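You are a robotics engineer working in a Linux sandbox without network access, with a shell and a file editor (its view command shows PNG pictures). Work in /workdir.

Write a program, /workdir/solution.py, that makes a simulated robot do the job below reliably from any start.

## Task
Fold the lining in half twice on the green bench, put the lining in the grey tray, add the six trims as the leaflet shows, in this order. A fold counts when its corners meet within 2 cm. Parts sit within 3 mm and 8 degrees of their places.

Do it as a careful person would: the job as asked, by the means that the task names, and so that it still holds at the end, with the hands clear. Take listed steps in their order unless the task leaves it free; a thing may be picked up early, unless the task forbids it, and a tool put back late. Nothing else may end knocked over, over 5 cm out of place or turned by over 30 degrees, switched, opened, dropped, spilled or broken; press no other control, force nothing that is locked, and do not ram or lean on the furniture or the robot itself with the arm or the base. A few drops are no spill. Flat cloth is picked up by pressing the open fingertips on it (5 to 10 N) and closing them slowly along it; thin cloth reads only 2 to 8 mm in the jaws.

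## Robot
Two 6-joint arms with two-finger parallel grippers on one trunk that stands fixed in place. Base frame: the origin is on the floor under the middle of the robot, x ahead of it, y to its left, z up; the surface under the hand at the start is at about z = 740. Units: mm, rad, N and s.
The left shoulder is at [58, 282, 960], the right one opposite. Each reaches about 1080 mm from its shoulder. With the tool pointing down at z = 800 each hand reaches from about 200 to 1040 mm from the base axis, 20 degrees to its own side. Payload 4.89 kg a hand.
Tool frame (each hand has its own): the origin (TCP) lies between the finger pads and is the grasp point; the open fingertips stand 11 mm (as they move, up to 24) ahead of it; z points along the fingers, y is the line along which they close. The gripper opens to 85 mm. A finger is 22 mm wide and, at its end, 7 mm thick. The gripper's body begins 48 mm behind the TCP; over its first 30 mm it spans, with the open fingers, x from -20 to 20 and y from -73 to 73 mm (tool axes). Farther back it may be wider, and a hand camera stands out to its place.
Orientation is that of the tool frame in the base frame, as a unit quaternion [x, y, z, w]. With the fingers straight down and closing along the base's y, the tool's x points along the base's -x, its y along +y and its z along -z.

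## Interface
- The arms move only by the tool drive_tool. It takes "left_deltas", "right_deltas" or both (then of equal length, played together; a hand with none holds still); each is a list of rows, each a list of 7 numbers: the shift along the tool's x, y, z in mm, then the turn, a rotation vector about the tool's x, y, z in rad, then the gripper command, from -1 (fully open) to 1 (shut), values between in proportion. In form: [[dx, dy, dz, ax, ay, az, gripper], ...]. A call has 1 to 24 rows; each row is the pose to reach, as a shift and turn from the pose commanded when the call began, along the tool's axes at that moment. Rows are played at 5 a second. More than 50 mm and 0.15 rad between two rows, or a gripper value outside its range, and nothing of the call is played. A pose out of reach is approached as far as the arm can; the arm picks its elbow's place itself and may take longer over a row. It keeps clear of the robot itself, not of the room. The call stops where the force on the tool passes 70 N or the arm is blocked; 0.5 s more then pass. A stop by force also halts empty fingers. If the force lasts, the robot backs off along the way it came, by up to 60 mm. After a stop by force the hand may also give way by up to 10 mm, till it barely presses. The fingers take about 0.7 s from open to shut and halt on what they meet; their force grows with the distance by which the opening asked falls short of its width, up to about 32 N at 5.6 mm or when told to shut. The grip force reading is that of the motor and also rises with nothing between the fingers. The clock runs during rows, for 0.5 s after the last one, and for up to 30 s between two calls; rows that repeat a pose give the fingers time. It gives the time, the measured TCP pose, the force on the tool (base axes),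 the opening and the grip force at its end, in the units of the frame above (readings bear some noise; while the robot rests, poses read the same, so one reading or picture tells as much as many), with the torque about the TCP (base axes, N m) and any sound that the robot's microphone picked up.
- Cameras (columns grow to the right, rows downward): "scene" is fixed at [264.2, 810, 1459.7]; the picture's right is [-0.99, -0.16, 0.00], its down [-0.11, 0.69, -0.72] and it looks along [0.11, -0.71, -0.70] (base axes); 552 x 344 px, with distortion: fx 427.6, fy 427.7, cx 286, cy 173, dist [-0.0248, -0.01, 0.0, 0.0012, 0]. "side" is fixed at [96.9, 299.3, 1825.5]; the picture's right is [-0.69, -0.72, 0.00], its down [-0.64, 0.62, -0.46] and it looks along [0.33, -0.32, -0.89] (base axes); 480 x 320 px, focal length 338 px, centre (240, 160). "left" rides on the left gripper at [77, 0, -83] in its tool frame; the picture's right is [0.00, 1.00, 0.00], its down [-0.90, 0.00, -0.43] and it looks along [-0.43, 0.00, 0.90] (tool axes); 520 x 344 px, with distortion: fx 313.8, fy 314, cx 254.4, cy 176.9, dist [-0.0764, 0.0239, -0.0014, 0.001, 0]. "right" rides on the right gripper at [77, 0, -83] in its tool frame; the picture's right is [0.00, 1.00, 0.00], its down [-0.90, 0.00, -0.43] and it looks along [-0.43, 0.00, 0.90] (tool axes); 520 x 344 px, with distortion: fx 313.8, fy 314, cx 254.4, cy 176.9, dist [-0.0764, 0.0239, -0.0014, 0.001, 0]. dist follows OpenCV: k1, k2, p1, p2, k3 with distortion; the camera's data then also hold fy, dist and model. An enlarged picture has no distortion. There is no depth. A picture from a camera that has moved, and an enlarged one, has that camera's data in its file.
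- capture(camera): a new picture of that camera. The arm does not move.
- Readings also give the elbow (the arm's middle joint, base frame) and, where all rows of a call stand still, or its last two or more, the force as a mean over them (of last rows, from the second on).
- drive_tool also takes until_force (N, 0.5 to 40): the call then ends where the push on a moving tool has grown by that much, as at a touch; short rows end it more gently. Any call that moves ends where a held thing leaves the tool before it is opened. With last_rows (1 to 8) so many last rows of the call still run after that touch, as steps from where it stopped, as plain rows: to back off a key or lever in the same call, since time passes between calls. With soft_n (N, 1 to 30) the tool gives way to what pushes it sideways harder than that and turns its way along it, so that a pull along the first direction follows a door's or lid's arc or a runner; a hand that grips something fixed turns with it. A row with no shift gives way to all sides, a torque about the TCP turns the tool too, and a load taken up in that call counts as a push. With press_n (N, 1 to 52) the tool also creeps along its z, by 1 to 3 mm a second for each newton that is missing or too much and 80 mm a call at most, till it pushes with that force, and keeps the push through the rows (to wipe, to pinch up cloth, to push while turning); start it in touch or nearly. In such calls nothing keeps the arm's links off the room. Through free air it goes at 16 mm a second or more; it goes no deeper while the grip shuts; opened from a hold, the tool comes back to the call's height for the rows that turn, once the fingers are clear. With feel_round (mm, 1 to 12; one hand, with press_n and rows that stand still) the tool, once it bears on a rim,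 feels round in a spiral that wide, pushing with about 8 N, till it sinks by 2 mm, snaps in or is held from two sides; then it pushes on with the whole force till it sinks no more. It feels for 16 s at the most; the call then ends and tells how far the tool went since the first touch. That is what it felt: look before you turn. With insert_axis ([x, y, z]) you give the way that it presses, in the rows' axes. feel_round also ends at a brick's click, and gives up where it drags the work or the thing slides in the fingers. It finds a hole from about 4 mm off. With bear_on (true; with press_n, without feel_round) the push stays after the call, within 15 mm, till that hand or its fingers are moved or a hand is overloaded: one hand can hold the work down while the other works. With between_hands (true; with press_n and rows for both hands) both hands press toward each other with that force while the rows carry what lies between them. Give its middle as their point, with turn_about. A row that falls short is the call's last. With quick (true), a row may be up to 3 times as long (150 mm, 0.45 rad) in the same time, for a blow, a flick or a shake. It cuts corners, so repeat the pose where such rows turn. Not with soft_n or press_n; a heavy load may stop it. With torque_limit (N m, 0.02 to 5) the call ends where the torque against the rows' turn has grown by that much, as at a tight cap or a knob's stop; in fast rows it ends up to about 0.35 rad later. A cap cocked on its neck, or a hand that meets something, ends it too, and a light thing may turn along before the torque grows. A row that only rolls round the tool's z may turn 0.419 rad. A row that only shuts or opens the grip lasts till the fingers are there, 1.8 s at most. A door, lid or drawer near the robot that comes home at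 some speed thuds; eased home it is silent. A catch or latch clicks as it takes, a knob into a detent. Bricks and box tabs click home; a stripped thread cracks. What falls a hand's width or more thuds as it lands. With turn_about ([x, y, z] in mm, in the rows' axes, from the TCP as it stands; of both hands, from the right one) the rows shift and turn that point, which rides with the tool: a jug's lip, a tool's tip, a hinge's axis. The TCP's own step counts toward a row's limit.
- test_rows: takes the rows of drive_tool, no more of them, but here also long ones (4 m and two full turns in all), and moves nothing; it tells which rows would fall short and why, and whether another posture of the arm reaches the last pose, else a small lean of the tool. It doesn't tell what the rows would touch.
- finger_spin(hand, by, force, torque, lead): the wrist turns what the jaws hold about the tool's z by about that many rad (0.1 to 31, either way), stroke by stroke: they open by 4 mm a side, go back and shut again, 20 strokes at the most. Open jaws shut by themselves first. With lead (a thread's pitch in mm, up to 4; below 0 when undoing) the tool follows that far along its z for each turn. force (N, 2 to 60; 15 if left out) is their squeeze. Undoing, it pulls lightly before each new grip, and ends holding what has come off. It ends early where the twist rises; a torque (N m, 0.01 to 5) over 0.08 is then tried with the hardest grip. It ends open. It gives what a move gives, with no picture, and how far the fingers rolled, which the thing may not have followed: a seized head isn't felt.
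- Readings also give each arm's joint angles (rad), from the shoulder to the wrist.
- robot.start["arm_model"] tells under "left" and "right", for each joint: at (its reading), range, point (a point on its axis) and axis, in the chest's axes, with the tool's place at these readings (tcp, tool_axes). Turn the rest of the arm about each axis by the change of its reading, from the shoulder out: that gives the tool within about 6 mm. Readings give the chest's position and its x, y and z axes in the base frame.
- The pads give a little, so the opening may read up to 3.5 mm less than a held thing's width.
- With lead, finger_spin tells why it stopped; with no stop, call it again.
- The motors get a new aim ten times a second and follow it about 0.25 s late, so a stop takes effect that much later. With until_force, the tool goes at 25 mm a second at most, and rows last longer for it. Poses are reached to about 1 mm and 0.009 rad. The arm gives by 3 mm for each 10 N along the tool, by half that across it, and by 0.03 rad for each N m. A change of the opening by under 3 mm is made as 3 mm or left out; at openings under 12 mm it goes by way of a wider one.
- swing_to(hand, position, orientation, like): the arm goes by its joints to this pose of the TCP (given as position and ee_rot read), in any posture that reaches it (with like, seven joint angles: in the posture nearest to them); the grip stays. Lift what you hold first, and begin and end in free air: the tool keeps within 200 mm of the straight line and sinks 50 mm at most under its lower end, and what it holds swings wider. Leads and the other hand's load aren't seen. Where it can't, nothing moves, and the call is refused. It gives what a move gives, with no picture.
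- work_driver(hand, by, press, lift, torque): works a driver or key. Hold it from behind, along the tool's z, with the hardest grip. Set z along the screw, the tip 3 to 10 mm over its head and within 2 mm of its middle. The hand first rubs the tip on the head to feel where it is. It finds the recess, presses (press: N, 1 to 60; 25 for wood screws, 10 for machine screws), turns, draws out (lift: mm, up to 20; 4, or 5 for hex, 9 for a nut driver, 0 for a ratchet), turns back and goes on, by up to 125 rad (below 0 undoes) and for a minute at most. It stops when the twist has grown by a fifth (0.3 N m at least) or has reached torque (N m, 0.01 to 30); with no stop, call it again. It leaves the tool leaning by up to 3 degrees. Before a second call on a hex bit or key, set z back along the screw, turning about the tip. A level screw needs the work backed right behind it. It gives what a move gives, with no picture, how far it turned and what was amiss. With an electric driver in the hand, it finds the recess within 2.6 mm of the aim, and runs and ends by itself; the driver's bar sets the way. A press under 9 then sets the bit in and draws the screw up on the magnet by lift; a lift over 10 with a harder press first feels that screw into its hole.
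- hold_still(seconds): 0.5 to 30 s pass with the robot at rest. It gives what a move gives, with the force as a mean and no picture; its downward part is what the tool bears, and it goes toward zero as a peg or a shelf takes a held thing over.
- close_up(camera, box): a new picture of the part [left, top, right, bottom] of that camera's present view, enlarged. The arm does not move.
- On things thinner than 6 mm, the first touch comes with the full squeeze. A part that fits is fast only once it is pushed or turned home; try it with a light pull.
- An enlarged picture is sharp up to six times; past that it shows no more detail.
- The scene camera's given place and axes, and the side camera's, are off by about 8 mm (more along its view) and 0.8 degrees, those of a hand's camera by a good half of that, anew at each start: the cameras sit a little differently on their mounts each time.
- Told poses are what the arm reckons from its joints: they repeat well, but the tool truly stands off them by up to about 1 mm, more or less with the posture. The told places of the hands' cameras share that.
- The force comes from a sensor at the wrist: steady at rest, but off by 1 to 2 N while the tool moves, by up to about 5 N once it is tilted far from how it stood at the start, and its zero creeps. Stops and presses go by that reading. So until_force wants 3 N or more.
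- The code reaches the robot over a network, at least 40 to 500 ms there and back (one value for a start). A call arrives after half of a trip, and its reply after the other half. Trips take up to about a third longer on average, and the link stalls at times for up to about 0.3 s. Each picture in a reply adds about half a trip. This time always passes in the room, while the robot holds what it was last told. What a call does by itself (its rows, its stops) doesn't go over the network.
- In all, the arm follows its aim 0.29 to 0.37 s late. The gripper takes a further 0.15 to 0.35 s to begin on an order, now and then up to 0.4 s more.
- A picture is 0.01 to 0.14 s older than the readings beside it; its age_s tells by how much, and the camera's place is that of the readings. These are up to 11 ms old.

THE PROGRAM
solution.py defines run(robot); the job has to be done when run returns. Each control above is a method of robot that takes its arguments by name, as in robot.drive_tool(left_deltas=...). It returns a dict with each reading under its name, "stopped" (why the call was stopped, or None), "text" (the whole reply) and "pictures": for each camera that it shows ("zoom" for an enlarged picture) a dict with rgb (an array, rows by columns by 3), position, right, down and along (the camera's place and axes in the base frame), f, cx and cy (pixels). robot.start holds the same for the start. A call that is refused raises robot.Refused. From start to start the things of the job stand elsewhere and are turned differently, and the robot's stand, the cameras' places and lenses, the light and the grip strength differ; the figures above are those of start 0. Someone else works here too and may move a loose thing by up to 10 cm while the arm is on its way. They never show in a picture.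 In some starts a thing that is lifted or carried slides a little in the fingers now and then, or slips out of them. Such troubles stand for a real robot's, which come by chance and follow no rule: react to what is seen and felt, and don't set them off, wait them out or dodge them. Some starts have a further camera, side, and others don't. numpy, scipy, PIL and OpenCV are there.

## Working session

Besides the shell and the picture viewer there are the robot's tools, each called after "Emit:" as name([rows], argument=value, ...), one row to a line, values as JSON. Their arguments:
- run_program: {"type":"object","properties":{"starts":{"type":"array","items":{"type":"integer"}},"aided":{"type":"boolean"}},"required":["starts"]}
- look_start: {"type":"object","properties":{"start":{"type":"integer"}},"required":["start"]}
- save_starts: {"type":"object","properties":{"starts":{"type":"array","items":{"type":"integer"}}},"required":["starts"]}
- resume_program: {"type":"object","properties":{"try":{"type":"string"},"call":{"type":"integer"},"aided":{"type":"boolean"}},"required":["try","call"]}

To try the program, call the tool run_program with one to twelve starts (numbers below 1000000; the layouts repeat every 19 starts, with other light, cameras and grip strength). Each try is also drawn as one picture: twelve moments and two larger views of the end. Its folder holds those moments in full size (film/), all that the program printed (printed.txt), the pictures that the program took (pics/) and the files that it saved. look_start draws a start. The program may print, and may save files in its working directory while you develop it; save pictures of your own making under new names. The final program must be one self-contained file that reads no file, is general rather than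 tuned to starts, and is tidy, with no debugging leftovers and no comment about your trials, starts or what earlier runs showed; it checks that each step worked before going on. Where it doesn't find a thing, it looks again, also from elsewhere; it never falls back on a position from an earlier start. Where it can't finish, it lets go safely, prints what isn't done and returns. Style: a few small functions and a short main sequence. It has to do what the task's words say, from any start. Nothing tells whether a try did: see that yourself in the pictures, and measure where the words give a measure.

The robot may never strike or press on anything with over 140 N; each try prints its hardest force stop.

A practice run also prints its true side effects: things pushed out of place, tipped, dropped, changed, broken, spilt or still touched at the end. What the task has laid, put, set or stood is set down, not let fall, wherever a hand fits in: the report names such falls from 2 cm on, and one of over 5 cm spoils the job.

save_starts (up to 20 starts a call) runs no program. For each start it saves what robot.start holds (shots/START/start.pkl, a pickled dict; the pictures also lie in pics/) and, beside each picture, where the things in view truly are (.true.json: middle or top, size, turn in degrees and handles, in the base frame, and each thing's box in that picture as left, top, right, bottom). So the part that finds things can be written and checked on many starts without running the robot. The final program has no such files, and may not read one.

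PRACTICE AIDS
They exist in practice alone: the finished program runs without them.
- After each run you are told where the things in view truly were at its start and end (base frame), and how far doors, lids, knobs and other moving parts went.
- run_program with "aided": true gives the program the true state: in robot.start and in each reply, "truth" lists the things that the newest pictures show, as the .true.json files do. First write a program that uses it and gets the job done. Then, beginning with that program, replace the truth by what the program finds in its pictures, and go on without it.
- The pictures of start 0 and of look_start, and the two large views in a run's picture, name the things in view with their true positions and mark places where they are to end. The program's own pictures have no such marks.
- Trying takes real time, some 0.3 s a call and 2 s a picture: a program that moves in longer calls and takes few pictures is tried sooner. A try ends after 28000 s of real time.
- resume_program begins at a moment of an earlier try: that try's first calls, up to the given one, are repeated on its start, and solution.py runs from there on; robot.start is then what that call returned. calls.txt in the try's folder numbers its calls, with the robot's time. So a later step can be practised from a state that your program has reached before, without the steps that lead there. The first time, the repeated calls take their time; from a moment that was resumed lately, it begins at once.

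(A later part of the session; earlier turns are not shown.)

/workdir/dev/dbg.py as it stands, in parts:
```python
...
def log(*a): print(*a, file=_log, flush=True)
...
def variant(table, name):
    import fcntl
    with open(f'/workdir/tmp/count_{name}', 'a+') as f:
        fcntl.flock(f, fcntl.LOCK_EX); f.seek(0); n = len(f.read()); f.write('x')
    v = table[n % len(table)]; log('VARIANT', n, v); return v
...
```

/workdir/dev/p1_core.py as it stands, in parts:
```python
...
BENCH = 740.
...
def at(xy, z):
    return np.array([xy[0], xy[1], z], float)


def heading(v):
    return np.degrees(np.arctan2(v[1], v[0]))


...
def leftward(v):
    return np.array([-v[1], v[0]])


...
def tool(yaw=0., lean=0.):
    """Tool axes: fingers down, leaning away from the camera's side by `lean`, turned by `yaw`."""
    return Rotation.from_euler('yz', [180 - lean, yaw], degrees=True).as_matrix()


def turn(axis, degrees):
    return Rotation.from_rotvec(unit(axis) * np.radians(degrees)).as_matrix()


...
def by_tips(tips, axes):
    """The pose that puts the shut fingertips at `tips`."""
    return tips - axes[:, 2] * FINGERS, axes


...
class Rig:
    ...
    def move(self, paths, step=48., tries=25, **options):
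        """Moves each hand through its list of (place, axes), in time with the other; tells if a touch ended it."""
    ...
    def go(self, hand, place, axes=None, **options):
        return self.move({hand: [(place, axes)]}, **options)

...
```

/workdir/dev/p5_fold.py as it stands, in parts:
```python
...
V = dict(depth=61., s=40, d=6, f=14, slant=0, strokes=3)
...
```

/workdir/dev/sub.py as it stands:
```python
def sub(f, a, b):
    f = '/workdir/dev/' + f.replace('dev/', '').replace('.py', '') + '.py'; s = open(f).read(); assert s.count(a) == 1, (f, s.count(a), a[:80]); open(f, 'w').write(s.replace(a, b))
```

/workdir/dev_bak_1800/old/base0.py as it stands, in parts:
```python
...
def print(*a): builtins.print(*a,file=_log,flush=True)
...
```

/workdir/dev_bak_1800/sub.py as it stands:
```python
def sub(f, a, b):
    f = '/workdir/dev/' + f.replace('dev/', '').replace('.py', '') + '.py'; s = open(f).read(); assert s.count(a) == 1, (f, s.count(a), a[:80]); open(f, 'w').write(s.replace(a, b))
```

View /workdir/tmp/a.png

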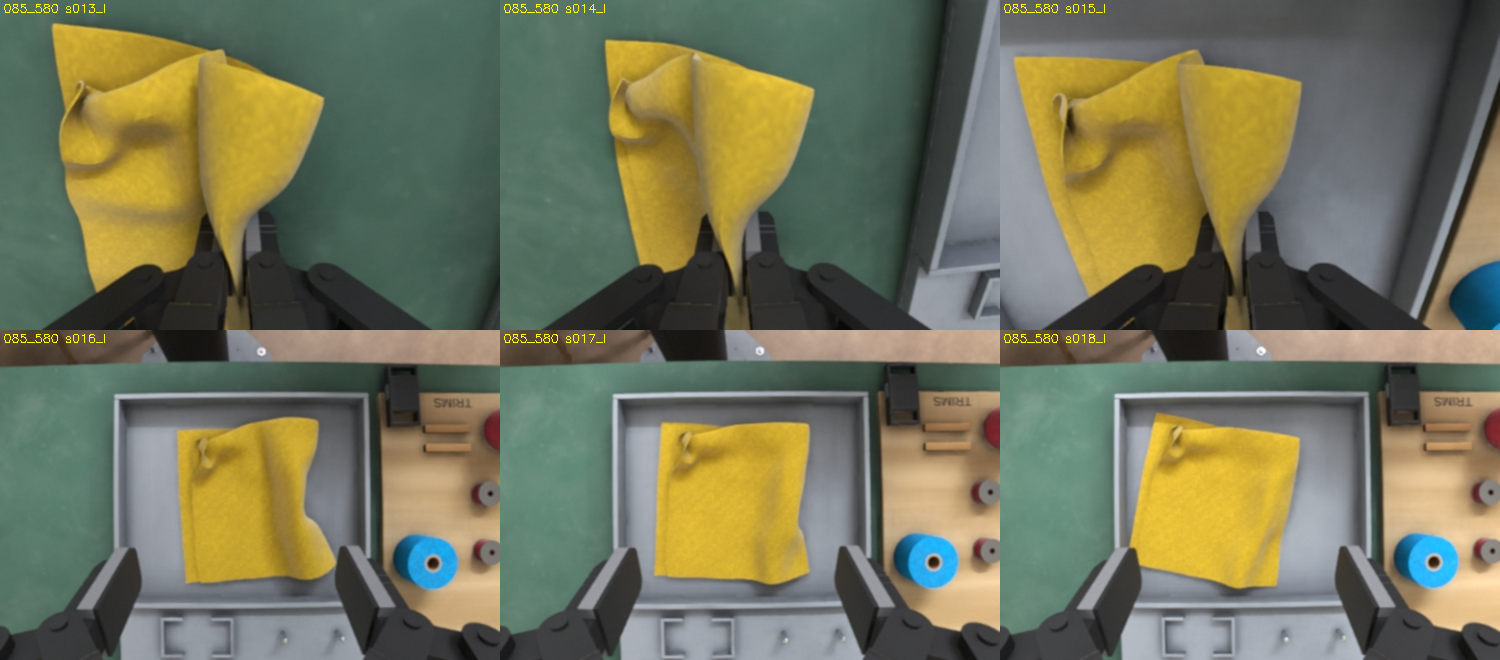

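```bash
cd /workdir && cat > tmp/ed.py <<'E'
from sub import sub
sub('p5_fold', "V = dict(depth=61., s=40, d=6, f=14, slant=0, strokes=3)", "V = dict(depth=61., s=40, d=6, f=14, tilt=0, strokes=3)")
sub('p5_fold', "centre, axes = spine - back * (V['d'] + 28.5), tool(heading(back) - 90)", "centre, axes = spine - back * (V['d'] + 28.5), turn(at(leftward(back), 0), V['tilt']) @ tool(heading(back) - 90)")
sub('p5_fold', "    rig.move({'left': [by_tips(at(centre + back * V['slant'], BENCH + height), axes) for height in (55, 30)]})\n", "    rig.go('left', *by_tips(at(centre, BENCH + 55), axes))\n")
sub('p5_fold', "by_tips(at(centre, BENCH + 10), axes), step=8)", "by_tips(at(centre, BENCH + 10), axes), step=10)")
E
PYTHONPATH=dev python3 tmp/ed.py; cat > dev/e62.py <<'E'
_run2 = run
def run(robot):
    V.update(variant([dict(depth=61., d=6), dict(depth=61., d=11, tilt=1), dict(depth=75., d=9)], 'e62'))
    _run2(robot)
E
dev/mk e59 e62; python3 - <<'E'
import numpy as np
exec(open('/workdir/dev/p1_core.py').read())
back=np.array([0,1.]); a=turn(at(leftward(back),0),1)@tool(0); print(a[:,1], (turn(X,-2)@tool(0))[:,1])
E
```

```text
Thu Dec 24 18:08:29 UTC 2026
checked 1612 lines DUPLICATES {'first_fold', 'add_trim', 'note', 'second_fold', 'find_lining', 'run', 'survey'}
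[ 0.          0.9998477  -0.01745241] [ 0.          0.99939083 -0.0348995 ]
```

Emit:
run_program(starts=[589,590,591,592,593,594,595,596,597,598,599,600], aided=true)

```text
start 589: the program ran to its end; ended at 782 s after 458 calls; force stops 0; side effects: none; picture: runs/086_start589/film.png
truly, at the start (base frame, mm): lining middle [407.0, -355.0, 753.0], its own corners [[380.0, -401.0, 741.0], [317.0, -346.0, 741.0], [361.0, -203.0, 741.0], [522.0, -417.0, 741.0]], 38% lying open; green bench top [620.0, 125.0, 740.0], turned 90.0 degrees; grey tray top [360.0, 170.0, 746.0], turned -90.0 degrees; small webbing roll middle [540.0, 433.0, 761.0], turned -9.0 degrees; small thread cone middle [466.0, 446.0, 788.0], turned -84.0 degrees; zip tape roll middle [418.0, 368.0, 764.0], turned -84.0 degrees; wound bobbin middle [406.0, 421.0, 755.0], turned 35.0 degrees; wound bobbin middle [357.0, 361.0, 755.0], turned -50.0 degrees; strap buckle middle [247.0, 392.0, 755.0], turned 75.0 degrees; roll of pouch cloth middle [854.0, -400.0, 782.0], turned -180.0 degrees; tray leaflet middle [690.0, -10.0, 873.0], turned -90.0 degrees; grey tray middle [420.0, 170.0, 774.0], turned -90.0 degrees; roll of pouch cloth middle [969.0, -410.0, 790.0], turned -180.0 degrees; trims board middle [400.0, 401.0, 747.0], turned -84.0 degrees
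truly, at the end (base frame, mm): lining middle [361.0, 193.0, 749.0], its own corners [[437.0, 119.0, 747.0], [435.0, 117.0, 747.0], [442.0, 129.0, 749.0], [433.0, 120.0, 748.0]], 26% lying open; green bench top [620.0, 125.0, 740.0], turned 90.0 degrees; grey tray top [360.0, 169.0, 746.0], turned -90.0 degrees; small webbing roll middle [550.0, 253.0, 770.0], turned -41.0 degrees; small thread cone middle [553.0, 169.0, 797.0], turned -117.0 degrees; zip tape roll middle [551.0, 84.0, 773.0], turned -175.0 degrees; wound bobbin middle [494.0, 264.0, 764.0], turned 13.0 degrees; wound bobbin middle [494.0, 208.0, 764.0], turned -76.0 degrees; strap buckle middle [247.0, 392.0, 755.0], turned 75.0 degrees; trims board middle [400.0, 400.0, 747.0], turned -84.0 degrees; grey tray middle [420.0, 169.0, 774.0], turned -90.0 degrees
Stopped, as the buckle could not be put in its place. Not done: add the buckle.

start 590: the program ran to its end; ended at 708 s after 496 calls; force stops 0; side effects: none; picture: runs/086_start590/film.png
truly, at the start (base frame, mm): lining middle [535.0, -412.0, 753.0], its own corners [[492.0, -449.0, 741.0], [447.0, -378.0, 741.0], [543.0, -260.0, 741.0], [618.0, -510.0, 741.0]], 39% lying open; green bench top [670.0, 75.0, 740.0], turned 90.0 degrees; grey tray top [410.0, 120.0, 746.0], turned -90.0 degrees; small webbing roll middle [586.0, 300.0, 761.0], turned -94.0 degrees; small thread cone middle [585.0, 474.0, 759.0], turned 177.0 degrees; zip tape roll middle [476.0, 308.0, 764.0], turned -94.0 degrees; wound bobbin middle [457.0, 366.0, 755.0], turned 154.0 degrees; wound bobbin middle [401.0, 367.0, 755.0], turned 131.0 degrees; strap buckle middle [313.0, 346.0, 757.0], turned -23.0 degrees; grey tray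 middle [470.0, 120.0, 774.0], turned -90.0 degrees; trims board middle [464.0, 344.0, 747.0], turned -94.0 degrees; tray leaflet middle [740.0, -60.0, 873.0], turned -90.0 degrees
truly, at the end (base frame, mm): lining middle [411.0, 142.0, 750.0], its own corners [[487.0, 77.0, 748.0], [488.0, 81.0, 748.0], [485.0, 63.0, 748.0], [481.0, 63.0, 747.0]], 26% lying open; green bench top [670.0, 75.0, 740.0], turned 90.0 degrees; grey tray top [408.0, 120.0, 746.0], turned -90.0 degrees; small webbing roll middle [598.0, 204.0, 770.0], turned -103.0 degrees; small thread cone middle [601.0, 119.0, 797.0], turned 93.0 degrees; zip tape roll middle [597.0, 35.0, 773.0], turned -114.0 degrees; wound bobbin middle [542.0, 160.0, 764.0], turned 134.0 degrees; wound bobbin middle [543.0, 215.0, 764.0], turned 90.0 degrees; strap buckle middle [542.0, 75.0, 764.0], turned 90.0 degrees; grey tray middle [468.0, 120.0, 774.0], turned -90.0 degrees; tray leaflet middle [740.0, -60.0, 873.0], turned -90.0 degrees; trims board middle [464.0, 344.0, 747.0], turned -94.0 degrees

start 591: the program ran to its end; ended at 450 s after 250 calls; force stops 1, the hardest at 70 N; side effects: none; picture: runs/086_start591/film.png
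truly, at the start (base frame, mm): lining middle [426.0, -448.0, 758.0], its own corners [[394.0, -480.0, 741.0], [342.0, -437.0, 755.0], [368.0, -394.0, 745.0], [524.0, -515.0, 741.0]], 27% lying open; green bench top [620.0, 125.0, 740.0], turned 90.0 degrees; grey tray top [360.0, 170.0, 746.0], turned -90.0 degrees; small webbing roll middle [582.0, 346.0, 760.0], turned -114.0 degrees; small thread cone middle [529.0, 421.0, 788.0], turned 93.0 degrees; zip tape roll middle [418.0, 372.0, 764.0], turned -18.0 degrees; wound bobbin middle [312.0, 428.0, 755.0], turned -132.0 degrees; wound bobbin middle [407.0, 433.0, 755.0], turned 87.0 degrees; strap buckle middle [295.0, 350.0, 759.0], turned 19.0 degrees; trims board middle [415.0, 390.0, 747.0], turned -90.0 degrees; grey tray middle [420.0, 170.0, 774.0], turned -90.0 degrees; tray leaflet middle [690.0, -10.0, 873.0], turned -90.0 degrees; roll of pouch cloth middle [854.0, -400.0, 782.0], turned -180.0 degrees
truly, at the end (base frame, mm): lining middle [358.0, 141.0, 750.0], its own corners [[406.0, 50.0, 747.0], [401.0, 50.0, 746.0], [413.0, 51.0, 749.0], [409.0, 50.0, 748.0]], 26% lying open; green bench top [620.0, 125.0, 740.0], turned 90.0 degrees; grey tray top [360.0, 170.0, 746.0], turned -90.0 degrees; small webbing roll middle [582.0, 346.0, 760.0], turned -114.0 degrees; small thread cone middle [529.0, 421.0, 788.0], turned 93.0 degrees; zip tape roll middle [418.0, 372.0, 764.0], turned -18.0 degrees; wound bobbin middle [312.0, 428.0, 755.0], turned -132.0 degrees; wound bobbin middle [407.0, 433.0, 755.0], turned 87.0 degrees; strap buckle middle [295.0, 350.0, 759.0], turned 19.0 degrees; grey tray middle [420.0, 170.0, 774.0], turned -90.0 degrees; trims board middle [415.0, 390.0,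 747.0], turned -90.0 degrees; tray leaflet middle [690.0, -10.0, 873.0], turned -90.0 degrees
Stopped, as the lining does not lie folded in the tray. Not done: put it in the tray, add the webbing roll, add the thread cone, add the zip tape roll, add the bobbin, add the bobbin, add the buckle.

start 592: the program ran to its end; ended at 671 s after 452 calls; force stops 0; side effects: none; picture: runs/086_start592/film.png
truly, at the start (base frame, mm): lining middle [524.0, -470.0, 755.0], its own corners [[510.0, -512.0, 741.0], [435.0, -485.0, 744.0], [473.0, -320.0, 741.0], [630.0, -528.0, 741.0]], 36% lying open; green bench top [720.0, 25.0, 740.0], turned 90.0 degrees; grey tray top [460.0, 70.0, 746.0], turned -90.0 degrees; small webbing roll middle [608.0, 373.0, 760.0], turned -4.0 degrees; small thread cone middle [434.0, 339.0, 788.0], turned 68.0 degrees; zip tape roll middle [547.0, 258.0, 764.0], turned -88.0 degrees; wound bobbin middle [497.0, 314.0, 755.0], turned 154.0 degrees; wound bobbin middle [479.0, 265.0, 755.0], turned -88.0 degrees; strap buckle middle [360.0, 263.0, 753.0], turned -165.0 degrees; trims board middle [531.0, 292.0, 747.0], turned -88.0 degrees; grey tray middle [520.0, 70.0, 774.0], turned -90.0 degrees; tray leaflet middle [790.0, -110.0, 873.0], turned -90.0 degrees
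truly, at the end (base frame, mm): lining middle [463.0, 92.0, 749.0], its own corners [[544.0, 27.0, 748.0], [530.0, 14.0, 749.0], [537.0, 13.0, 748.0], [533.0, 14.0, 747.0]], 27% lying open; green bench top [720.0, 25.0, 740.0], turned 90.0 degrees; grey tray top [459.0, 71.0, 746.0], turned -90.0 degrees; small webbing roll middle [650.0, 156.0, 770.0], turned -104.0 degrees; small thread cone middle [652.0, 72.0, 797.0], turned 47.0 degrees; zip tape roll middle [649.0, -13.0, 773.0], turned -119.0 degrees; wound bobbin middle [593.0, 167.0, 764.0], turned 113.0 degrees; wound bobbin middle [594.0, 111.0, 764.0], turned -135.0 degrees; strap buckle middle [595.0, 27.0, 764.0], turned 90.0 degrees; grey tray middle [519.0, 71.0, 774.0], turned -90.0 degrees; tray leaflet middle [790.0, -110.0, 873.0], turned -90.0 degrees; trims board middle [531.0, 292.0, 747.0], turned -88.0 degrees

start 593: the program ran to its end; ended at 1050 s after 536 calls; force stops 0; side effects: none; picture: runs/086_start593/film.png
truly, at the start (base frame, mm): lining middle [366.0, -433.0, 759.0], its own corners [[320.0, -468.0, 741.0], [298.0, -389.0, 747.0], [323.0, -369.0, 760.0], [451.0, -514.0, 741.0]], 27% lying open; green bench top [620.0, 125.0, 740.0], turned 90.0 degrees; grey tray top [360.0, 170.0, 746.0], turned -90.0 degrees; small webbing roll middle [543.0, 357.0, 761.0], turned 56.0 degrees; small thread cone middle [482.0, 448.0, 788.0], turned -81.0 degrees; zip tape roll middle [435.0, 351.0, 764.0], turned 38.0 degrees; wound bobbin middle [394.0, 424.0, 755.0], turned -47.0 degrees; wound bobbin middle [351.0, 335.0, 755.0], turned 75.0 degrees; strap buckle middle [274.0, 421.0, 759.0], turned -33.0 degrees; grey tray middle [420.0, 170.0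, 774.0], turned -90.0 degrees; tray leaflet middle [691.0, -37.0, 873.0], turned -90.0 degrees; roll of pouch cloth middle [854.0, -400.0, 782.0], turned -180.0 degrees; trims board middle [395.0, 383.0, 747.0], turned -91.0 degrees
truly, at the end (base frame, mm): lining middle [365.0, 180.0, 749.0], its own corners [[441.0, 110.0, 748.0], [437.0, 104.0, 747.0], [443.0, 109.0, 749.0], [439.0, 108.0, 749.0]], 26% lying open; green bench top [620.0, 125.0, 740.0], turned 90.0 degrees; grey tray top [356.0, 168.0, 746.0], turned -91.0 degrees; small webbing roll middle [547.0, 250.0, 770.0], turned 47.0 degrees; small thread cone middle [549.0, 165.0, 797.0], turned -111.0 degrees; zip tape roll middle [545.0, 81.0, 773.0], turned -11.0 degrees; wound bobbin middle [490.0, 206.0, 764.0], turned -82.0 degrees; wound bobbin middle [491.0, 261.0, 764.0], turned 72.0 degrees; strap buckle middle [492.0, 122.0, 764.0], turned -91.0 degrees; grey tray middle [416.0, 167.0, 774.0], turned -91.0 degrees; tray leaflet middle [691.0, -37.0, 873.0], turned -90.0 degrees; trims board middle [395.0, 383.0, 747.0], turned -91.0 degrees

start 594: the program ran to its end; ended at 843 s after 553 calls; force stops 0; side effects: none; picture: runs/086_start594/film.png
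truly, at the start (base frame, mm): lining middle [456.0, -364.0, 753.0], its own corners [[418.0, -397.0, 741.0], [369.0, -333.0, 741.0], [444.0, -219.0, 741.0], [556.0, -455.0, 741.0]], 38% lying open; green bench top [620.0, 125.0, 740.0], turned 90.0 degrees; grey tray top [360.0, 170.0, 746.0], turned -90.0 degrees; small webbing roll middle [545.0, 360.0, 761.0], turned -87.0 degrees; small thread cone middle [517.0, 528.0, 759.0], turned -20.0 degrees; zip tape roll middle [421.0, 362.0, 764.0], turned 98.0 degrees; wound bobbin middle [363.0, 426.0, 755.0], turned -87.0 degrees; wound bobbin middle [336.0, 363.0, 755.0], turned 163.0 degrees; strap buckle middle [274.0, 382.0, 758.0], turned 118.0 degrees; tray leaflet middle [690.0, -10.0, 873.0], turned -90.0 degrees; trims board middle [418.0, 389.0, 747.0], turned -87.0 degrees; grey tray middle [420.0, 170.0, 774.0], turned -90.0 degrees
truly, at the end (base frame, mm): lining middle [371.0, 166.0, 749.0], its own corners [[447.0, 92.0, 749.0], [445.0, 93.0, 748.0], [442.0, 86.0, 748.0], [438.0, 88.0, 747.0]], 26% lying open; green bench top [620.0, 125.0, 740.0], turned 90.0 degrees; grey tray top [360.0, 170.0, 746.0], turned -90.0 degrees; small webbing roll middle [550.0, 255.0, 770.0], turned -93.0 degrees; small thread cone middle [552.0, 170.0, 797.0], turned -60.0 degrees; zip tape roll middle [549.0, 85.0, 773.0], turned 47.0 degrees; wound bobbin middle [493.0, 265.0, 764.0], turned -110.0 degrees; wound bobbin middle [493.0, 210.0, 764.0], turned 110.0 degrees; strap buckle middle [494.0, 126.0, 764.0], turned 90.0 degrees; grey tray middle [420.0, 170.0, 774.0], turned -90.0 degrees; tray leaflet middle [690.0, -10.0, 873.0], turned -90.0 degrees; trims board middle [418.0, 389.0, 747.0], turned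 -87.0 degrees

start 595: the program ran to its end; ended at 1347 s after 690 calls; force stops 0; side effects: none; picture: runs/086_start595/film.png
truly, at the start (base frame, mm): lining middle [458.0, -534.0, 754.0], its own corners [[429.0, -572.0, 741.0], [367.0, -522.0, 742.0], [404.0, -438.0, 749.0], [570.0, -592.0, 741.0]], 33% lying open; green bench top [620.0, 25.0, 740.0], turned 90.0 degrees; grey tray top [360.0, 70.0, 746.0], turned -90.0 degrees; small webbing roll middle [564.0, 312.0, 761.0], turned 98.0 degrees; small thread cone middle [442.0, 431.0, 759.0], turned -173.0 degrees; zip tape roll middle [418.0, 240.0, 764.0], turned -80.0 degrees; wound bobbin middle [317.0, 251.0, 755.0], turned -170.0 degrees; wound bobbin middle [321.0, 328.0, 755.0], turned 23.0 degrees; strap buckle middle [245.0, 306.0, 752.0], turned -90.0 degrees; grey tray middle [420.0, 70.0, 774.0], turned -90.0 degrees; trims board middle [415.0, 290.0, 747.0], turned -90.0 degrees; tray leaflet middle [690.0, -110.0, 873.0], turned -90.0 degrees; roll of pouch cloth middle [854.0, -500.0, 782.0], turned -180.0 degrees
truly, at the end (base frame, mm): lining middle [364.0, 54.0, 749.0], its own corners [[432.0, -27.0, 748.0], [432.0, -28.0, 747.0], [428.0, -25.0, 750.0], [429.0, -27.0, 749.0]], 26% lying open; green bench top [620.0, 25.0, 740.0], turned 90.0 degrees; grey tray top [359.0, 70.0, 746.0], turned -90.0 degrees; small webbing roll middle [549.0, 154.0, 770.0], turned 86.0 degrees; small thread cone middle [552.0, 69.0, 797.0], turned -177.0 degrees; zip tape roll middle [548.0, -15.0, 773.0], turned -57.0 degrees; wound bobbin middle [493.0, 165.0, 764.0], turned 150.0 degrees; wound bobbin middle [492.0, 110.0, 764.0], turned -9.0 degrees; strap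 buckle middle [494.0, 24.0, 764.0], turned -91.0 degrees; grey tray middle [419.0, 70.0, 774.0], turned -90.0 degrees; tray leaflet middle [690.0, -110.0, 873.0], turned -90.0 degrees; trims board middle [415.0, 290.0, 747.0], turned -90.0 degrees

start 596: the program ran to its end; ended at 773 s after 509 calls; force stops 0; side effects: none; picture: runs/086_start596/film.png
truly, at the start (base frame, mm): lining middle [359.0, -552.0, 758.0], its own corners [[320.0, -564.0, 741.0], [282.0, -499.0, 750.0], [344.0, -476.0, 791.0], [409.0, -661.0, 741.0]], 29% lying open; green bench top [620.0, 25.0, 740.0], turned 90.0 degrees; grey tray top [360.0, 70.0, 746.0], turned -90.0 degrees; small webbing roll middle [563.0, 351.0, 761.0], turned -111.0 degrees; small thread cone middle [469.0, 332.0, 788.0], turned -87.0 degrees; zip tape roll middle [418.0, 257.0, 764.0], turned -87.0 degrees; wound bobbin middle [400.0, 317.0, 755.0], turned -38.0 degrees; wound bobbin middle [350.0, 264.0, 755.0], turned -87.0 degrees; strap buckle middle [271.0, 353.0, 755.0], turned 64.0 degrees; grey tray middle [420.0, 70.0, 774.0], turned -90.0 degrees; trims board middle [401.0, 291.0, 747.0], turned -87.0 degrees; roll of pouch cloth middle [854.0, -500.0, 782.0], turned -180.0 degrees; tray leaflet middle [690.0, -110.0, 873.0], turned -90.0 degrees
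truly, at the end (base frame, mm): lining middle [362.0, 91.0, 750.0], its own corners [[438.0, 19.0, 748.0], [440.0, 18.0, 747.0], [441.0, 28.0, 749.0], [436.0, 20.0, 749.0]], 25% lying open; green bench top [620.0, 25.0, 740.0], turned 90.0 degrees; grey tray top [357.0, 70.0, 746.0], turned -90.0 degrees; small webbing roll middle [547.0, 154.0, 770.0], turned -126.0 degrees; small thread cone middle [549.0, 70.0, 797.0], turned -111.0 degrees; zip tape roll middle [546.0, -15.0, 773.0], turned -111.0 degrees; wound bobbin middle [491.0, 165.0, 764.0], turned -36.0 degrees; wound bobbin middle [490.0, 110.0, 764.0], turned -101.0 degrees; strap buckle middle [493.0, 25.0, 764.0], turned -90.0 degrees; grey tray middle [417.0, 70.0, 774.0], turned -90.0 degrees; tray leaflet middle [690.0, -110.0, 873.0], turned -90.0 degrees; trims board middle [401.0, 291.0, 747.0], turned -87.0 degrees

start 597: the program ran to its end; ended at 1023 s after 513 calls; force stops 0; side effects: none; picture: runs/086_start597/film.png
truly, at the start (base frame, mm): lining middle [442.0, -526.0, 756.0], its own corners [[397.0, -546.0, 741.0], [368.0, -474.0, 748.0], [443.0, -446.0, 747.0], [493.0, -634.0, 741.0]], 32% lying open; green bench top [670.0, 75.0, 740.0], turned 90.0 degrees; grey tray top [410.0, 120.0, 746.0], turned -90.0 degrees; small webbing roll middle [634.0, 401.0, 759.0], turned -174.0 degrees; small thread cone middle [489.0, 402.0, 788.0], turned -18.0 degrees; zip tape roll middle [480.0, 305.0, 764.0], turned -90.0 degrees; wound bobbin middle [418.0, 344.0, 755.0], turned 171.0 degrees; wound bobbin middle [373.0, 383.0, 755.0], turned -103.0 degrees; strap buckle middle [565.0, 313.0, 755.0], turned 3.0 degrees; tray leaflet middle [740.0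, -60.0, 873.0], turned -90.0 degrees; grey tray middle [470.0, 120.0, 774.0], turned -90.0 degrees; trims board middle [465.0, 340.0, 747.0], turned -90.0 degrees
truly, at the end (base frame, mm): lining middle [414.0, 112.0, 749.0], its own corners [[488.0, 39.0, 747.0], [487.0, 37.0, 747.0], [492.0, 44.0, 749.0], [488.0, 41.0, 748.0]], 25% lying open; green bench top [670.0, 75.0, 740.0], turned 90.0 degrees; grey tray top [408.0, 120.0, 746.0], turned -90.0 degrees; small webbing roll middle [598.0, 204.0, 770.0], turned 168.0 degrees; small thread cone middle [601.0, 119.0, 797.0], turned -42.0 degrees; zip tape roll middle [598.0, 35.0, 773.0], turned -127.0 degrees; wound bobbin middle [542.0, 215.0, 764.0], turned 131.0 degrees; wound bobbin middle [542.0, 159.0, 764.0], turned -133.0 degrees; strap buckle middle [544.0, 75.0, 764.0], turned 90.0 degrees; grey tray middle [468.0, 120.0, 774.0], turned -90.0 degrees; tray leaflet middle [740.0, -60.0, 873.0], turned -90.0 degrees; trims board middle [465.0, 340.0, 747.0], turned -90.0 degrees

start 598: the program ran to its end; ended at 743 s after 488 calls; force stops 0; side effects: none; picture: runs/086_start598/film.png
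truly, at the start (base frame, mm): lining middle [388.0, -389.0, 755.0], its own corners [[360.0, -418.0, 741.0], [299.0, -371.0, 745.0], [355.0, -286.0, 741.0], [481.0, -476.0, 741.0]], 32% lying open; green bench top [620.0, 175.0, 740.0], turned 90.0 degrees; grey tray top [360.0, 220.0, 746.0], turned -90.0 degrees; small webbing roll middle [570.0, 451.0, 761.0], turned 163.0 degrees; small thread cone middle [461.0, 476.0, 788.0], turned -113.0 degrees; zip tape roll middle [417.0, 391.0, 764.0], turned -4.0 degrees; wound bobbin middle [399.0, 465.0, 755.0], turned 105.0 degrees; wound bobbin middle [362.0, 415.0, 755.0], turned -90.0 degrees; strap buckle middle [279.0, 424.0, 759.0], turned 163.0 degrees; grey tray middle [420.0, 220.0, 774.0], turned -90.0 degrees; tray leaflet middle [690.0, 40.0, 873.0], turned -90.0 degrees; trims board middle [415.0, 440.0, 747.0], turned -90.0 degrees
truly, at the end (base frame, mm): lining middle [364.0, 244.0, 749.0], its own corners [[443.0, 179.0, 747.0], [440.0, 175.0, 747.0], [449.0, 183.0, 749.0], [445.0, 180.0, 748.0]], 26% lying open; green bench top [620.0, 175.0, 740.0], turned 90.0 degrees; grey tray top [358.0, 221.0, 746.0], turned -90.0 degrees; small webbing roll middle [547.0, 306.0, 770.0], turned 145.0 degrees; small thread cone middle [550.0, 221.0, 797.0], turned -146.0 degrees; zip tape roll middle [548.0, 135.0, 773.0], turned 8.0 degrees; wound bobbin middle [492.0, 261.0, 764.0], turned 73.0 degrees; wound bobbin middle [492.0, 316.0, 764.0], turned -108.0 degrees; strap buckle middle [493.0, 175.0, 764.0], turned 90.0 degrees; grey tray middle [418.0, 220.0, 774.0], turned -90.0 degrees; tray leaflet middle [690.0, 40.0, 873.0], turned -90.0 degrees; trims board middle [415.0, 440.0, 747.0],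 turned -90.0 degrees

start 599: the program ran to its end; ended at 754 s after 500 calls; force stops 0; side effects: none; picture: runs/086_start599/film.png
truly, at the start (base frame, mm): lining middle [487.0, -411.0, 754.0], its own corners [[447.0, -431.0, 741.0], [411.0, -368.0, 745.0], [550.0, -257.0, 741.0], [549.0, -514.0, 741.0]], 37% lying open; green bench top [670.0, 75.0, 740.0], turned 90.0 degrees; grey tray top [410.0, 120.0, 746.0], turned -90.0 degrees; small webbing roll middle [603.0, 414.0, 760.0], turned 78.0 degrees; small thread cone middle [338.0, 397.0, 788.0], turned 24.0 degrees; zip tape roll middle [472.0, 302.0, 764.0], turned -90.0 degrees; wound bobbin middle [466.0, 378.0, 755.0], turned 28.0 degrees; wound bobbin middle [405.0, 376.0, 755.0], turned 53.0 degrees; strap buckle middle [303.0, 286.0, 755.0], turned 1.0 degrees; grey tray middle [470.0, 120.0, 774.0], turned -90.0 degrees; tray leaflet middle [740.0, -60.0, 873.0], turned -90.0 degrees; trims board middle [457.0, 337.0, 747.0], turned -90.0 degrees
truly, at the end (base frame, mm): lining middle [416.0, 133.0, 749.0], its own corners [[500.0, 74.0, 749.0], [497.0, 68.0, 749.0], [498.0, 66.0, 747.0], [493.0, 68.0, 747.0]], 25% lying open; green bench top [670.0, 75.0, 740.0], turned 90.0 degrees; grey tray top [408.0, 120.0, 746.0], turned -90.0 degrees; small webbing roll middle [598.0, 204.0, 770.0], turned -22.0 degrees; small thread cone middle [601.0, 120.0, 797.0], turned -20.0 degrees; zip tape roll middle [597.0, 35.0, 773.0], turned -130.0 degrees; wound bobbin middle [542.0, 159.0, 764.0], turned -13.0 degrees; wound bobbin middle [541.0, 214.0, 764.0], turned 8.0 degrees; strap buckle middle [542.0, 75.0, 764.0], turned -90.0 degrees; grey tray middle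 [468.0, 120.0, 774.0], turned -90.0 degrees; tray leaflet middle [740.0, -60.0, 873.0], turned -90.0 degrees; trims board middle [457.0, 337.0, 747.0], turned -90.0 degrees

start 600: the program ran to its end; ended at 819 s after 518 calls; force stops 3, the hardest at 70 N; side effects: none; picture: runs/086_start600/film.png
truly, at the start (base frame, mm): lining middle [388.0, -415.0, 755.0], its own corners [[344.0, -440.0, 741.0], [321.0, -399.0, 762.0], [378.0, -278.0, 741.0], [446.0, -497.0, 742.0]], 33% lying open; green bench top [620.0, 125.0, 740.0], turned 90.0 degrees; grey tray top [360.0, 170.0, 746.0], turned -90.0 degrees; small webbing roll middle [564.0, 363.0, 761.0], turned -71.0 degrees; small thread cone middle [534.0, 444.0, 788.0], turned 84.0 degrees; zip tape roll middle [414.0, 367.0, 764.0], turned -91.0 degrees; wound bobbin middle [392.0, 429.0, 755.0], turned -50.0 degrees; wound bobbin middle [346.0, 378.0, 755.0], turned -91.0 degrees; strap buckle middle [249.0, 362.0, 755.0], turned 133.0 degrees; tray leaflet middle [690.0, -10.0, 873.0], turned -90.0 degrees; grey tray middle [420.0, 170.0, 774.0], turned -90.0 degrees; trims board middle [400.0, 402.0, 747.0], turned -91.0 degrees
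truly, at the end (base frame, mm): lining middle [365.0, 172.0, 750.0], its own corners [[450.0, 112.0, 748.0], [449.0, 108.0, 748.0], [443.0, 102.0, 748.0], [439.0, 106.0, 747.0]], 25% lying open; green bench top [620.0, 125.0, 740.0], turned 90.0 degrees; grey tray top [358.0, 170.0, 746.0], turned -90.0 degrees; small webbing roll middle [548.0, 254.0, 770.0], turned -68.0 degrees; small thread cone middle [551.0, 169.0, 797.0], turned 72.0 degrees; zip tape roll middle [547.0, 84.0, 773.0], turned -145.0 degrees; wound bobbin middle [493.0, 264.0, 764.0], turned -72.0 degrees; wound bobbin middle [492.0, 209.0, 764.0], turned -118.0 degrees; strap buckle middle [492.0, 124.0, 764.0], turned 90.0 degrees; grey tray middle [418.0, 170.0, 774.0], turned -90.0 degrees; tray leaflet middle [690.0, -10.0, 873.0], turned -90.0 degrees; trims board middle [400.0, 402.0, 747.0], turned -91.0 degrees
```

```bash
cd /workdir; cat > tmp/lay.py <<'E'
import glob,re,sys
for f in sorted(glob.glob('/workdir/runs/%s_*/log.txt'%sys.argv[1])):
    t=open(f).read(); v=re.search(r'VARIANT \d+ (.*)',t)
    print(f.split('start')[1].split('/')[0], int(f.split('start')[1].split('/')[0])%19, v.group(1).replace("'",'') if v else '')
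    for l in re.findall(r'^LAY (?:packet|in|tray).*',t,re.M):
        m=re.search(r'LAY (\w+).*?(\(\S+\) \(\S+\) \(\S+\) = \d+)',l); c=re.search(r'c\[(.*?)\] size\[(.*?)\] fill (\S+) rot (\S+)',l)
        print('    ',m.group(1).ljust(7),m.group(2).ljust(34),*(c.groups() if c else ['g',re.search(r' g (\S+)',l).group(1)]))
E
python3 tmp/lay.py 086; grep -c "failed" runs/086_*/log.txt | tr '\n' ' '
```

```text
589 0 {depth: 75.0, d: 9}
     packet  (0,-4) (-4,1) (2,0) = 6             395.1 -130.9 161.5 162.9 0.984 15
     in      (2,1) (-2,3) (10,18) = 20          g 5.9
     tray    (2,1) (-1,3) (10,18) = 20          359.  191.7 162.7 160.9 0.936 0
     tray1   (2,2) (-2,3) (8,12) = 14           358.2 195.1 159.8 159.1 0.974 3
590 1 {depth: 61.0, d: 11, tilt: 1}
     packet  (1,-6) (5,4) (8,2) = 11             412.8 -134.1 165.3 160.4 0.955 6
     in      (4,0) (10,19) (12,20) = 23         g 9.6
     tray    (4,-1) (9,19) (11,21) = 24         410.1 138.3 164.2 160.7 0.963 -2
     tray1   (4,0) (8,18) (6,14) = 19           410.2 140.8 161.4 159.2 0.975 1
591 2 {depth: 61.0, d: 6}
     packet  (7,-4) (8,3) (12,2) = 11            406.5 -133.4 163.3 162.1 0.977 11
     in      (7,-1) (9,4) (19,17) = 25          g 4.1
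     tray    (7,-1) (9,4) (19,17) = 25          358.3 190.4 168.3 158.6 0.882 -3
     tray1   (6,-2) (8,3) (14,6) = 15           357.3 184.3 165.  158.2 0.923 -2
     tray2   (7,-2) (8,4) (14,7) = 15           355.9 163.6 165. 158. 0.928 -12
     tray3   (5,1) (8,2) (11,4) = 12            356.1 145.1 164.1 156.9 0.949 -16
592 3 {depth: 61.0, d: 11, tilt: 1}
     packet  (2,-5) (-2,-2) (5,0) = 7            428.3 -172.7 162.2 160.6 0.988 6
     in      (4,-1) (-1,2) (14,20) = 24         g 10.0
     tray    (4,-1) (-1,2) (14,19) = 23         461.3  88.  163.8 158.6 0.954 -1
     tray1   (4,-1) (-3,0) (11,13) = 19         462.8  92.1 163.2 157.7 0.976 -0
593 4 {depth: 61.0, d: 11, tilt: 1}
     packet  (3,2) (0,1) (4,0) = 5               400.4 -130.3 163.8 160.4 0.972 15
     in      (3,6) (2,5) (7,4) = 8              g 4.5
     tray    (3,6) (2,5) (6,5) = 8              366.4 183.5 160.6 154.8 0.951 2
     tray1   (4,6) (2,5) (7,6) = 9              366.  182.8 160.7 156.  0.964 1
     tray2   (4,7) (2,5) (7,7) = 10             367.  184.5 161.2 155.5 0.965 3
     tray3   (4,6) (2,4) (7,6) = 9              367.1 182.8 160.8 156.5 0.963 2
594 5 {depth: 61.0, d: 6}
     packet  (4,-8) (4,-1) (7,-1) = 8            404.1 -134.5 162.4 162.9 0.982 7
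     in      (5,-1) (7,7) (13,12) = 17          g 6.5
     tray    (5,-1) (7,6) (13,12) = 17          367.4 185.4 166.  157.6 0.920 0
     tray1   (4,-1) (6,6) (9,6) = 11            367.6 187.7 163.4 159.4 0.946 1
     tray2   (5,-2) (7,5) (9,5) = 10            369.  185.4 163.1 156.5 0.956 2
     tray3   (4,-2) (6,5) (8,4) = 9             369.  168.2 163.5 157.4 0.951 -3
595 6 {depth: 75.0, d: 9}
     packet  (0,-1) (-2,2) (3,3) = 4             398.5 -167.2 161.8 161.9 0.988 10
     in      (0,1) (-2,1) (1,16) = 16           g 6.0
     tray    (0,0) (-2,1) (1,15) = 15           364.1  73.6 158.6 154.7 0.959 0
     tray1   (0,0) (-3,0) (-3,3) = 5            365.   72.4 159.  157.1 0.964 1
     tray2   (0,1) (-3,1) (-4,3) = 5            364.9  55.3 159.4 156.8 0.967 -4
596 7 {depth: 61.0, d: 11, tilt: 1}
     packet  (-2,-3) (-5,2) (-1,1) = 5           401.4 -174.9 162.2 163.1 0.977 10
     in      (-1,2) (-4,3) (2,17) = 17          g 5.0
     tray    (-1,1) (-3,2) (3,16) = 16          359.2  84.4 159. 156. 0.907 0
     tray1   (-1,1) (-4,2) (3,13) = 13          359.3  87.5 160. 157. 0.942 0
     tray2   (-1,1) (-3,2) (3,10) = 10          361.   89.2 159.3 159.3 0.941 3
     tray3   (-1,1) (-4,2) (1,9) = 9            361.4  90.5 159.3 158.4 0.953 3
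597 8 {depth: 61.0, d: 6}
     packet  (1,-2) (0,1) (3,0) = 4              403.1 -129.9 160.6 161.3 0.993 9
     in      (1,4) (1,7) (7,13) = 14            g 6.4
     tray    (1,4) (1,7) (7,12) = 14            412.3 136.9 162.8 156.4 0.935 2
     tray1   (1,3) (1,5) (5,7) = 8              412.2 136.1 161.3 156.6 0.951 3
     tray2   (1,2) (1,4) (4,7) = 8              413.8 136.4 161.2 157.1 0.949 4
     tray3   (1,3) (1,5) (5,7) = 8              413.3 113.1 160.2 156.9 0.951 1
598 9 {depth: 75.0, d: 9}
     packet  (4,1) (5,2) (10,6) = 11            404.  -97.1 162.2 161.4 0.979 15
     in      (4,3) (6,6) (16,25) = 29           g 5.9
     tray    (4,3) (6,5) (19,23) = 29           358.6 243.4 168.2 158.  0.924 4
     tray1   (4,4) (7,5) (13,10) = 16           359.8 247.8 164.  158.4 0.956 5
     tray2   (4,4) (7,5) (12,8) = 14            360.6 247.7 162.3 158.  0.961 6
     tray3   (4,3) (6,4) (11,7) = 12            362.4 246.6 162.1 158.  0.962 6
599 10 {depth: 61.0, d: 6}
     packet  (5,-5) (4,1) (9,2) = 9              414.8 -128.  164.2 161.9 0.976 5
     in      (6,0) (5,3) (12,23) = 26           g 3.6
     tray    (7,0) (6,2) (14,20) = 23           416.3 131.4 164.5 156.6 0.849 2
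     tray1   (6,-1) (5,1) (13,17) = 21          415.8 134.9 164.5 154.9 0.913 4
     tray2   (5,-1) (4,1) (8,6) = 10            415.2 133.6 160.  156.3 0.933 5
     tray3   (5,-2) (4,0) (7,5) = 8             416.2 134.  159.5 156.4 0.940 6
600 11 {depth: 75.0, d: 9}
     packet  (6,-5) (11,4) (13,7) = 14           410.8 -135.9 168.2 163.2 0.959 6
     in      (5,-2) (11,3) (12,5) = 13          g 4.3
     tray    (5,-2) (11,3) (12,5) = 13          362.9 180.1 166.1 149.2 0.882 2
     tray1   (5,-3) (10,1) (11,4) = 12          362.6 175.1 165.5 158.3 0.895 3
     tray2   (4,-4) (10,1) (12,4) = 12          363.1 175.  166.1 158.7 0.918 7
     tray3   (5,-3) (10,1) (11,5) = 12          364.  172.1 165.6 159.2 0.926 5
runs/086_start589/log.txt:12 runs/086_start590/log.txt:0 runs/086_start591/log.txt:0 runs/086_start592/log.txt:0 runs/086_start593/log.txt:1 runs/086_start594/log.txt:1 runs/086_start595/log.txt:2 runs/086_start596/log.txt:1 runs/086_start597/log.txt:2 runs/086_start598/log.txt:0 runs/086_start599/log.txt:0 runs/086_start600/log.txt:0 
```

```bash
cd /workdir && grep -A400 "RESULT bobbin" runs/086_start589/log.txt | tail -42 | cut -c1-220; grep -h "failed" runs/086_start59[0-9]/log.txt runs/086_start600/log.txt | cut -c1-150
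```

```text
[346-385 s94 t679 r929] add_trim  Sighting{'place': '[420.2 169.  757. ]', 'score': '0.5', 'up': '[0. 0. 1.]', 'tilt': '0.0', 'middle': '[420.2 169.  757. ]', 'grey': '[205.5 205.  206. ]'} ((Shape{'name': 'webbing roll'
  [400 s100 t698] guess <bob 0.51 [404.9 420.3 752.9] t6 err[-1.1 -0.7 -2.1] t0> <bob 0.58 [406.  420.2 754.5] t1 err[ 0.  -0.8 -0.5] t0>
  [401 s100 t698] grasp 0 0.17 21.26 72.16
  [403 s101 t703] again <bob 0.57 [405.7 419.5 754.4] t2 err[-0.3 -1.5 -0.6] t0> [-0.3 -0.8 -0.1]
  [405 s101 t709] gripped 0.72 25.7
  [406 s101 t709] seat -0.08 3.9
  [410 s102 t714] inhand <bob 0.64 [496.  263.5 798.8] t2 err[ 1.  -0.5 -2.2] t1> [-1.  -1.2 15.1] [-0.6 -0.  13.2] [ 1.7 -0.6] 1.42
  [410 s102 t714] tray <tra 0.33 [420.5 168.6 757. ] t0 err[  0.5  -0.4 -17. ] t0 y0.2/0.0> [-0.2 -0.1  0. ]
    !call 412 drive_tool [('until_force', 6)] stopped=stopped in row 1 (left hand): the force on the tool changed by as much as w []
  [412 s102 t719] down2 [ 0.1 -0.5  1.3] [-0.6 -0.2  0.8] True
  [424 s106 t732] seated <tra 0.45 [420.2 168.7 756.1] t0 err[  0.2  -0.3 -17.9] t0 y-0.0/0.0> <bob 0.46 [494.2 263.2 763. ] t2 err[ 0.2 -0.8 -1. ] t0> [ 0.1 -0.6  1.2] 1.51
RESULT bobbin 732.4
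[385-424 s106 t732 r975] add_trim  Sighting{'place': '[420.2 168.7 756.1]', 'score': '0.4', 'up': '[-0.  0.  1.]', 'tilt': '0.0', 'middle': '[420.2 168.7 756.1]', 'grey': '[205.5 205.  206. ]'} ((Shape{'name': 'webbing r
  [439 s112 t751] guess <buc 0.42 [246.2 392.3 752.9] t13 err[-0.8  0.3 -2.1] t0> <buc 0.44 [246.9 391.5 752.2] t6 err[-0.1 -0.5 -2.8] t0>
  [440 s112 t751] grasp 80 81.42 75.22 62.15
  [442 s113 t759] again <buc 0.38 [247.8 392.2 753. ] t4 err[ 0.8  0.2 -2. ] t0> [1.2 0.5 0.9]
    !call 443 drive_tool [('until_force', 5)] stopped=stopped in row 1 (left hand): the force on the tool changed by as much as w []
  [443 s113 t762] failed the fingers could not get round the buckle
    !call 447 drive_tool [] stopped=None ["left hand out of reach, approached as far as the arm can: row 2 (row 2: the arm would meet the robot's body; short by 9.0 mm and 0.0 rad)", "left hand out of reach, approached a
  [447 s113 t768] failed an arm could not get where it had to
    !call 448 drive_tool [] stopped=None ["left hand out of reach, approached as far as the arm can: row 1 (row 1: the arm would meet the robot's body; short by 9.0 mm and 0.0 rad)", "left hand out of reach, approached a
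  [448 s113 t769] failed an arm could not get where it had to
    !call 449 drive_tool [] stopped=None ["left hand out of reach, approached as far as the arm can: row 1 (row 1: the arm would meet the robot's body; short by 9.0 mm and 0.0 rad)", "left hand out of reach, approached a
  [449 s113 t770] failed an arm could not get where it had to
    !call 450 drive_tool [] stopped=None ["left hand out of reach, approached as far as the arm can: row 1 (row 1: the arm would meet the robot's body; short by 9.0 mm and 0.0 rad)", "left hand out of reach, approached a
  [450 s113 t771] failed an arm could not get where it had to
    !call 451 drive_tool [] stopped=None ["left hand out of reach, approached as far as the arm can: row 1 (row 1: the arm would meet the robot's body; short by 9.0 mm and 0.0 rad)", "left hand out of reach, approached a
  [451 s113 t772] failed an arm could not get where it had to
    !call 452 drive_tool [] stopped=None ["left hand out of reach, approached as far as the arm can: row 1 (row 1: the arm would meet the robot's body; short by 9.0 mm and 0.0 rad)", "left hand out of reach, approached a
  [452 s113 t773] failed an arm could not get where it had to
    !call 453 drive_tool [] stopped=None ["left hand out of reach, approached as far as the arm can: row 1 (row 1: the arm would meet the robot's body; short by 9.0 mm and 0.0 rad)", "left hand out of reach, approached a
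  [453 s113 t774] failed an arm could not get where it had to
    !call 454 drive_tool [] stopped=None ["left hand out of reach, approached as far as the arm can: row 1 (row 1: the arm would meet the robot's body; short by 9.0 mm and 0.0 rad)", "left hand out of reach, approached a
  [454 s113 t776] failed an arm could not get where it had to
    !call 455 drive_tool [] stopped=None ["left hand out of reach, approached as far as the arm can: row 1 (row 1: the arm would meet the robot's body; short by 9.0 mm and 0.0 rad)", "left hand out of reach, approached a
  [455 s113 t777] failed an arm could not get where it had to
    !call 456 drive_tool [] stopped=None ["left hand out of reach, approached as far as the arm can: row 1 (row 1: the arm would meet the robot's body; short by 9.0 mm and 0.0 rad)", "left hand out of reach, approached a
  [456 s113 t778] failed an arm could not get where it had to
    !call 457 drive_tool [] stopped=None ["left hand out of reach, approached as far as the arm can: row 1 (row 1: the arm would meet the robot's body; short by 9.0 mm and 0.0 rad)", "left hand out of reach, approached a
  [457 s113 t779] failed an arm could not get where it had to
add_trim FAILED the buckle could not be put in its place
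[457-458 s113 t781 r1013] put_down   ->  
  [493 s124 t973] failed the buckle has been moved
  [507 s132 t774] failed the buckle has been moved
  [337 s81 t709] failed the thread cone has slipped out of the fingers
  [398 s100 t822] failed the thread cone has slipped out of the fingers
  [286 s66 t491] failed the thread cone has been moved
  [287 s66 t618] failed the thread cone has slipped out of the fingers
  [314 s77 t670] failed the thread cone is not in the fingers
```

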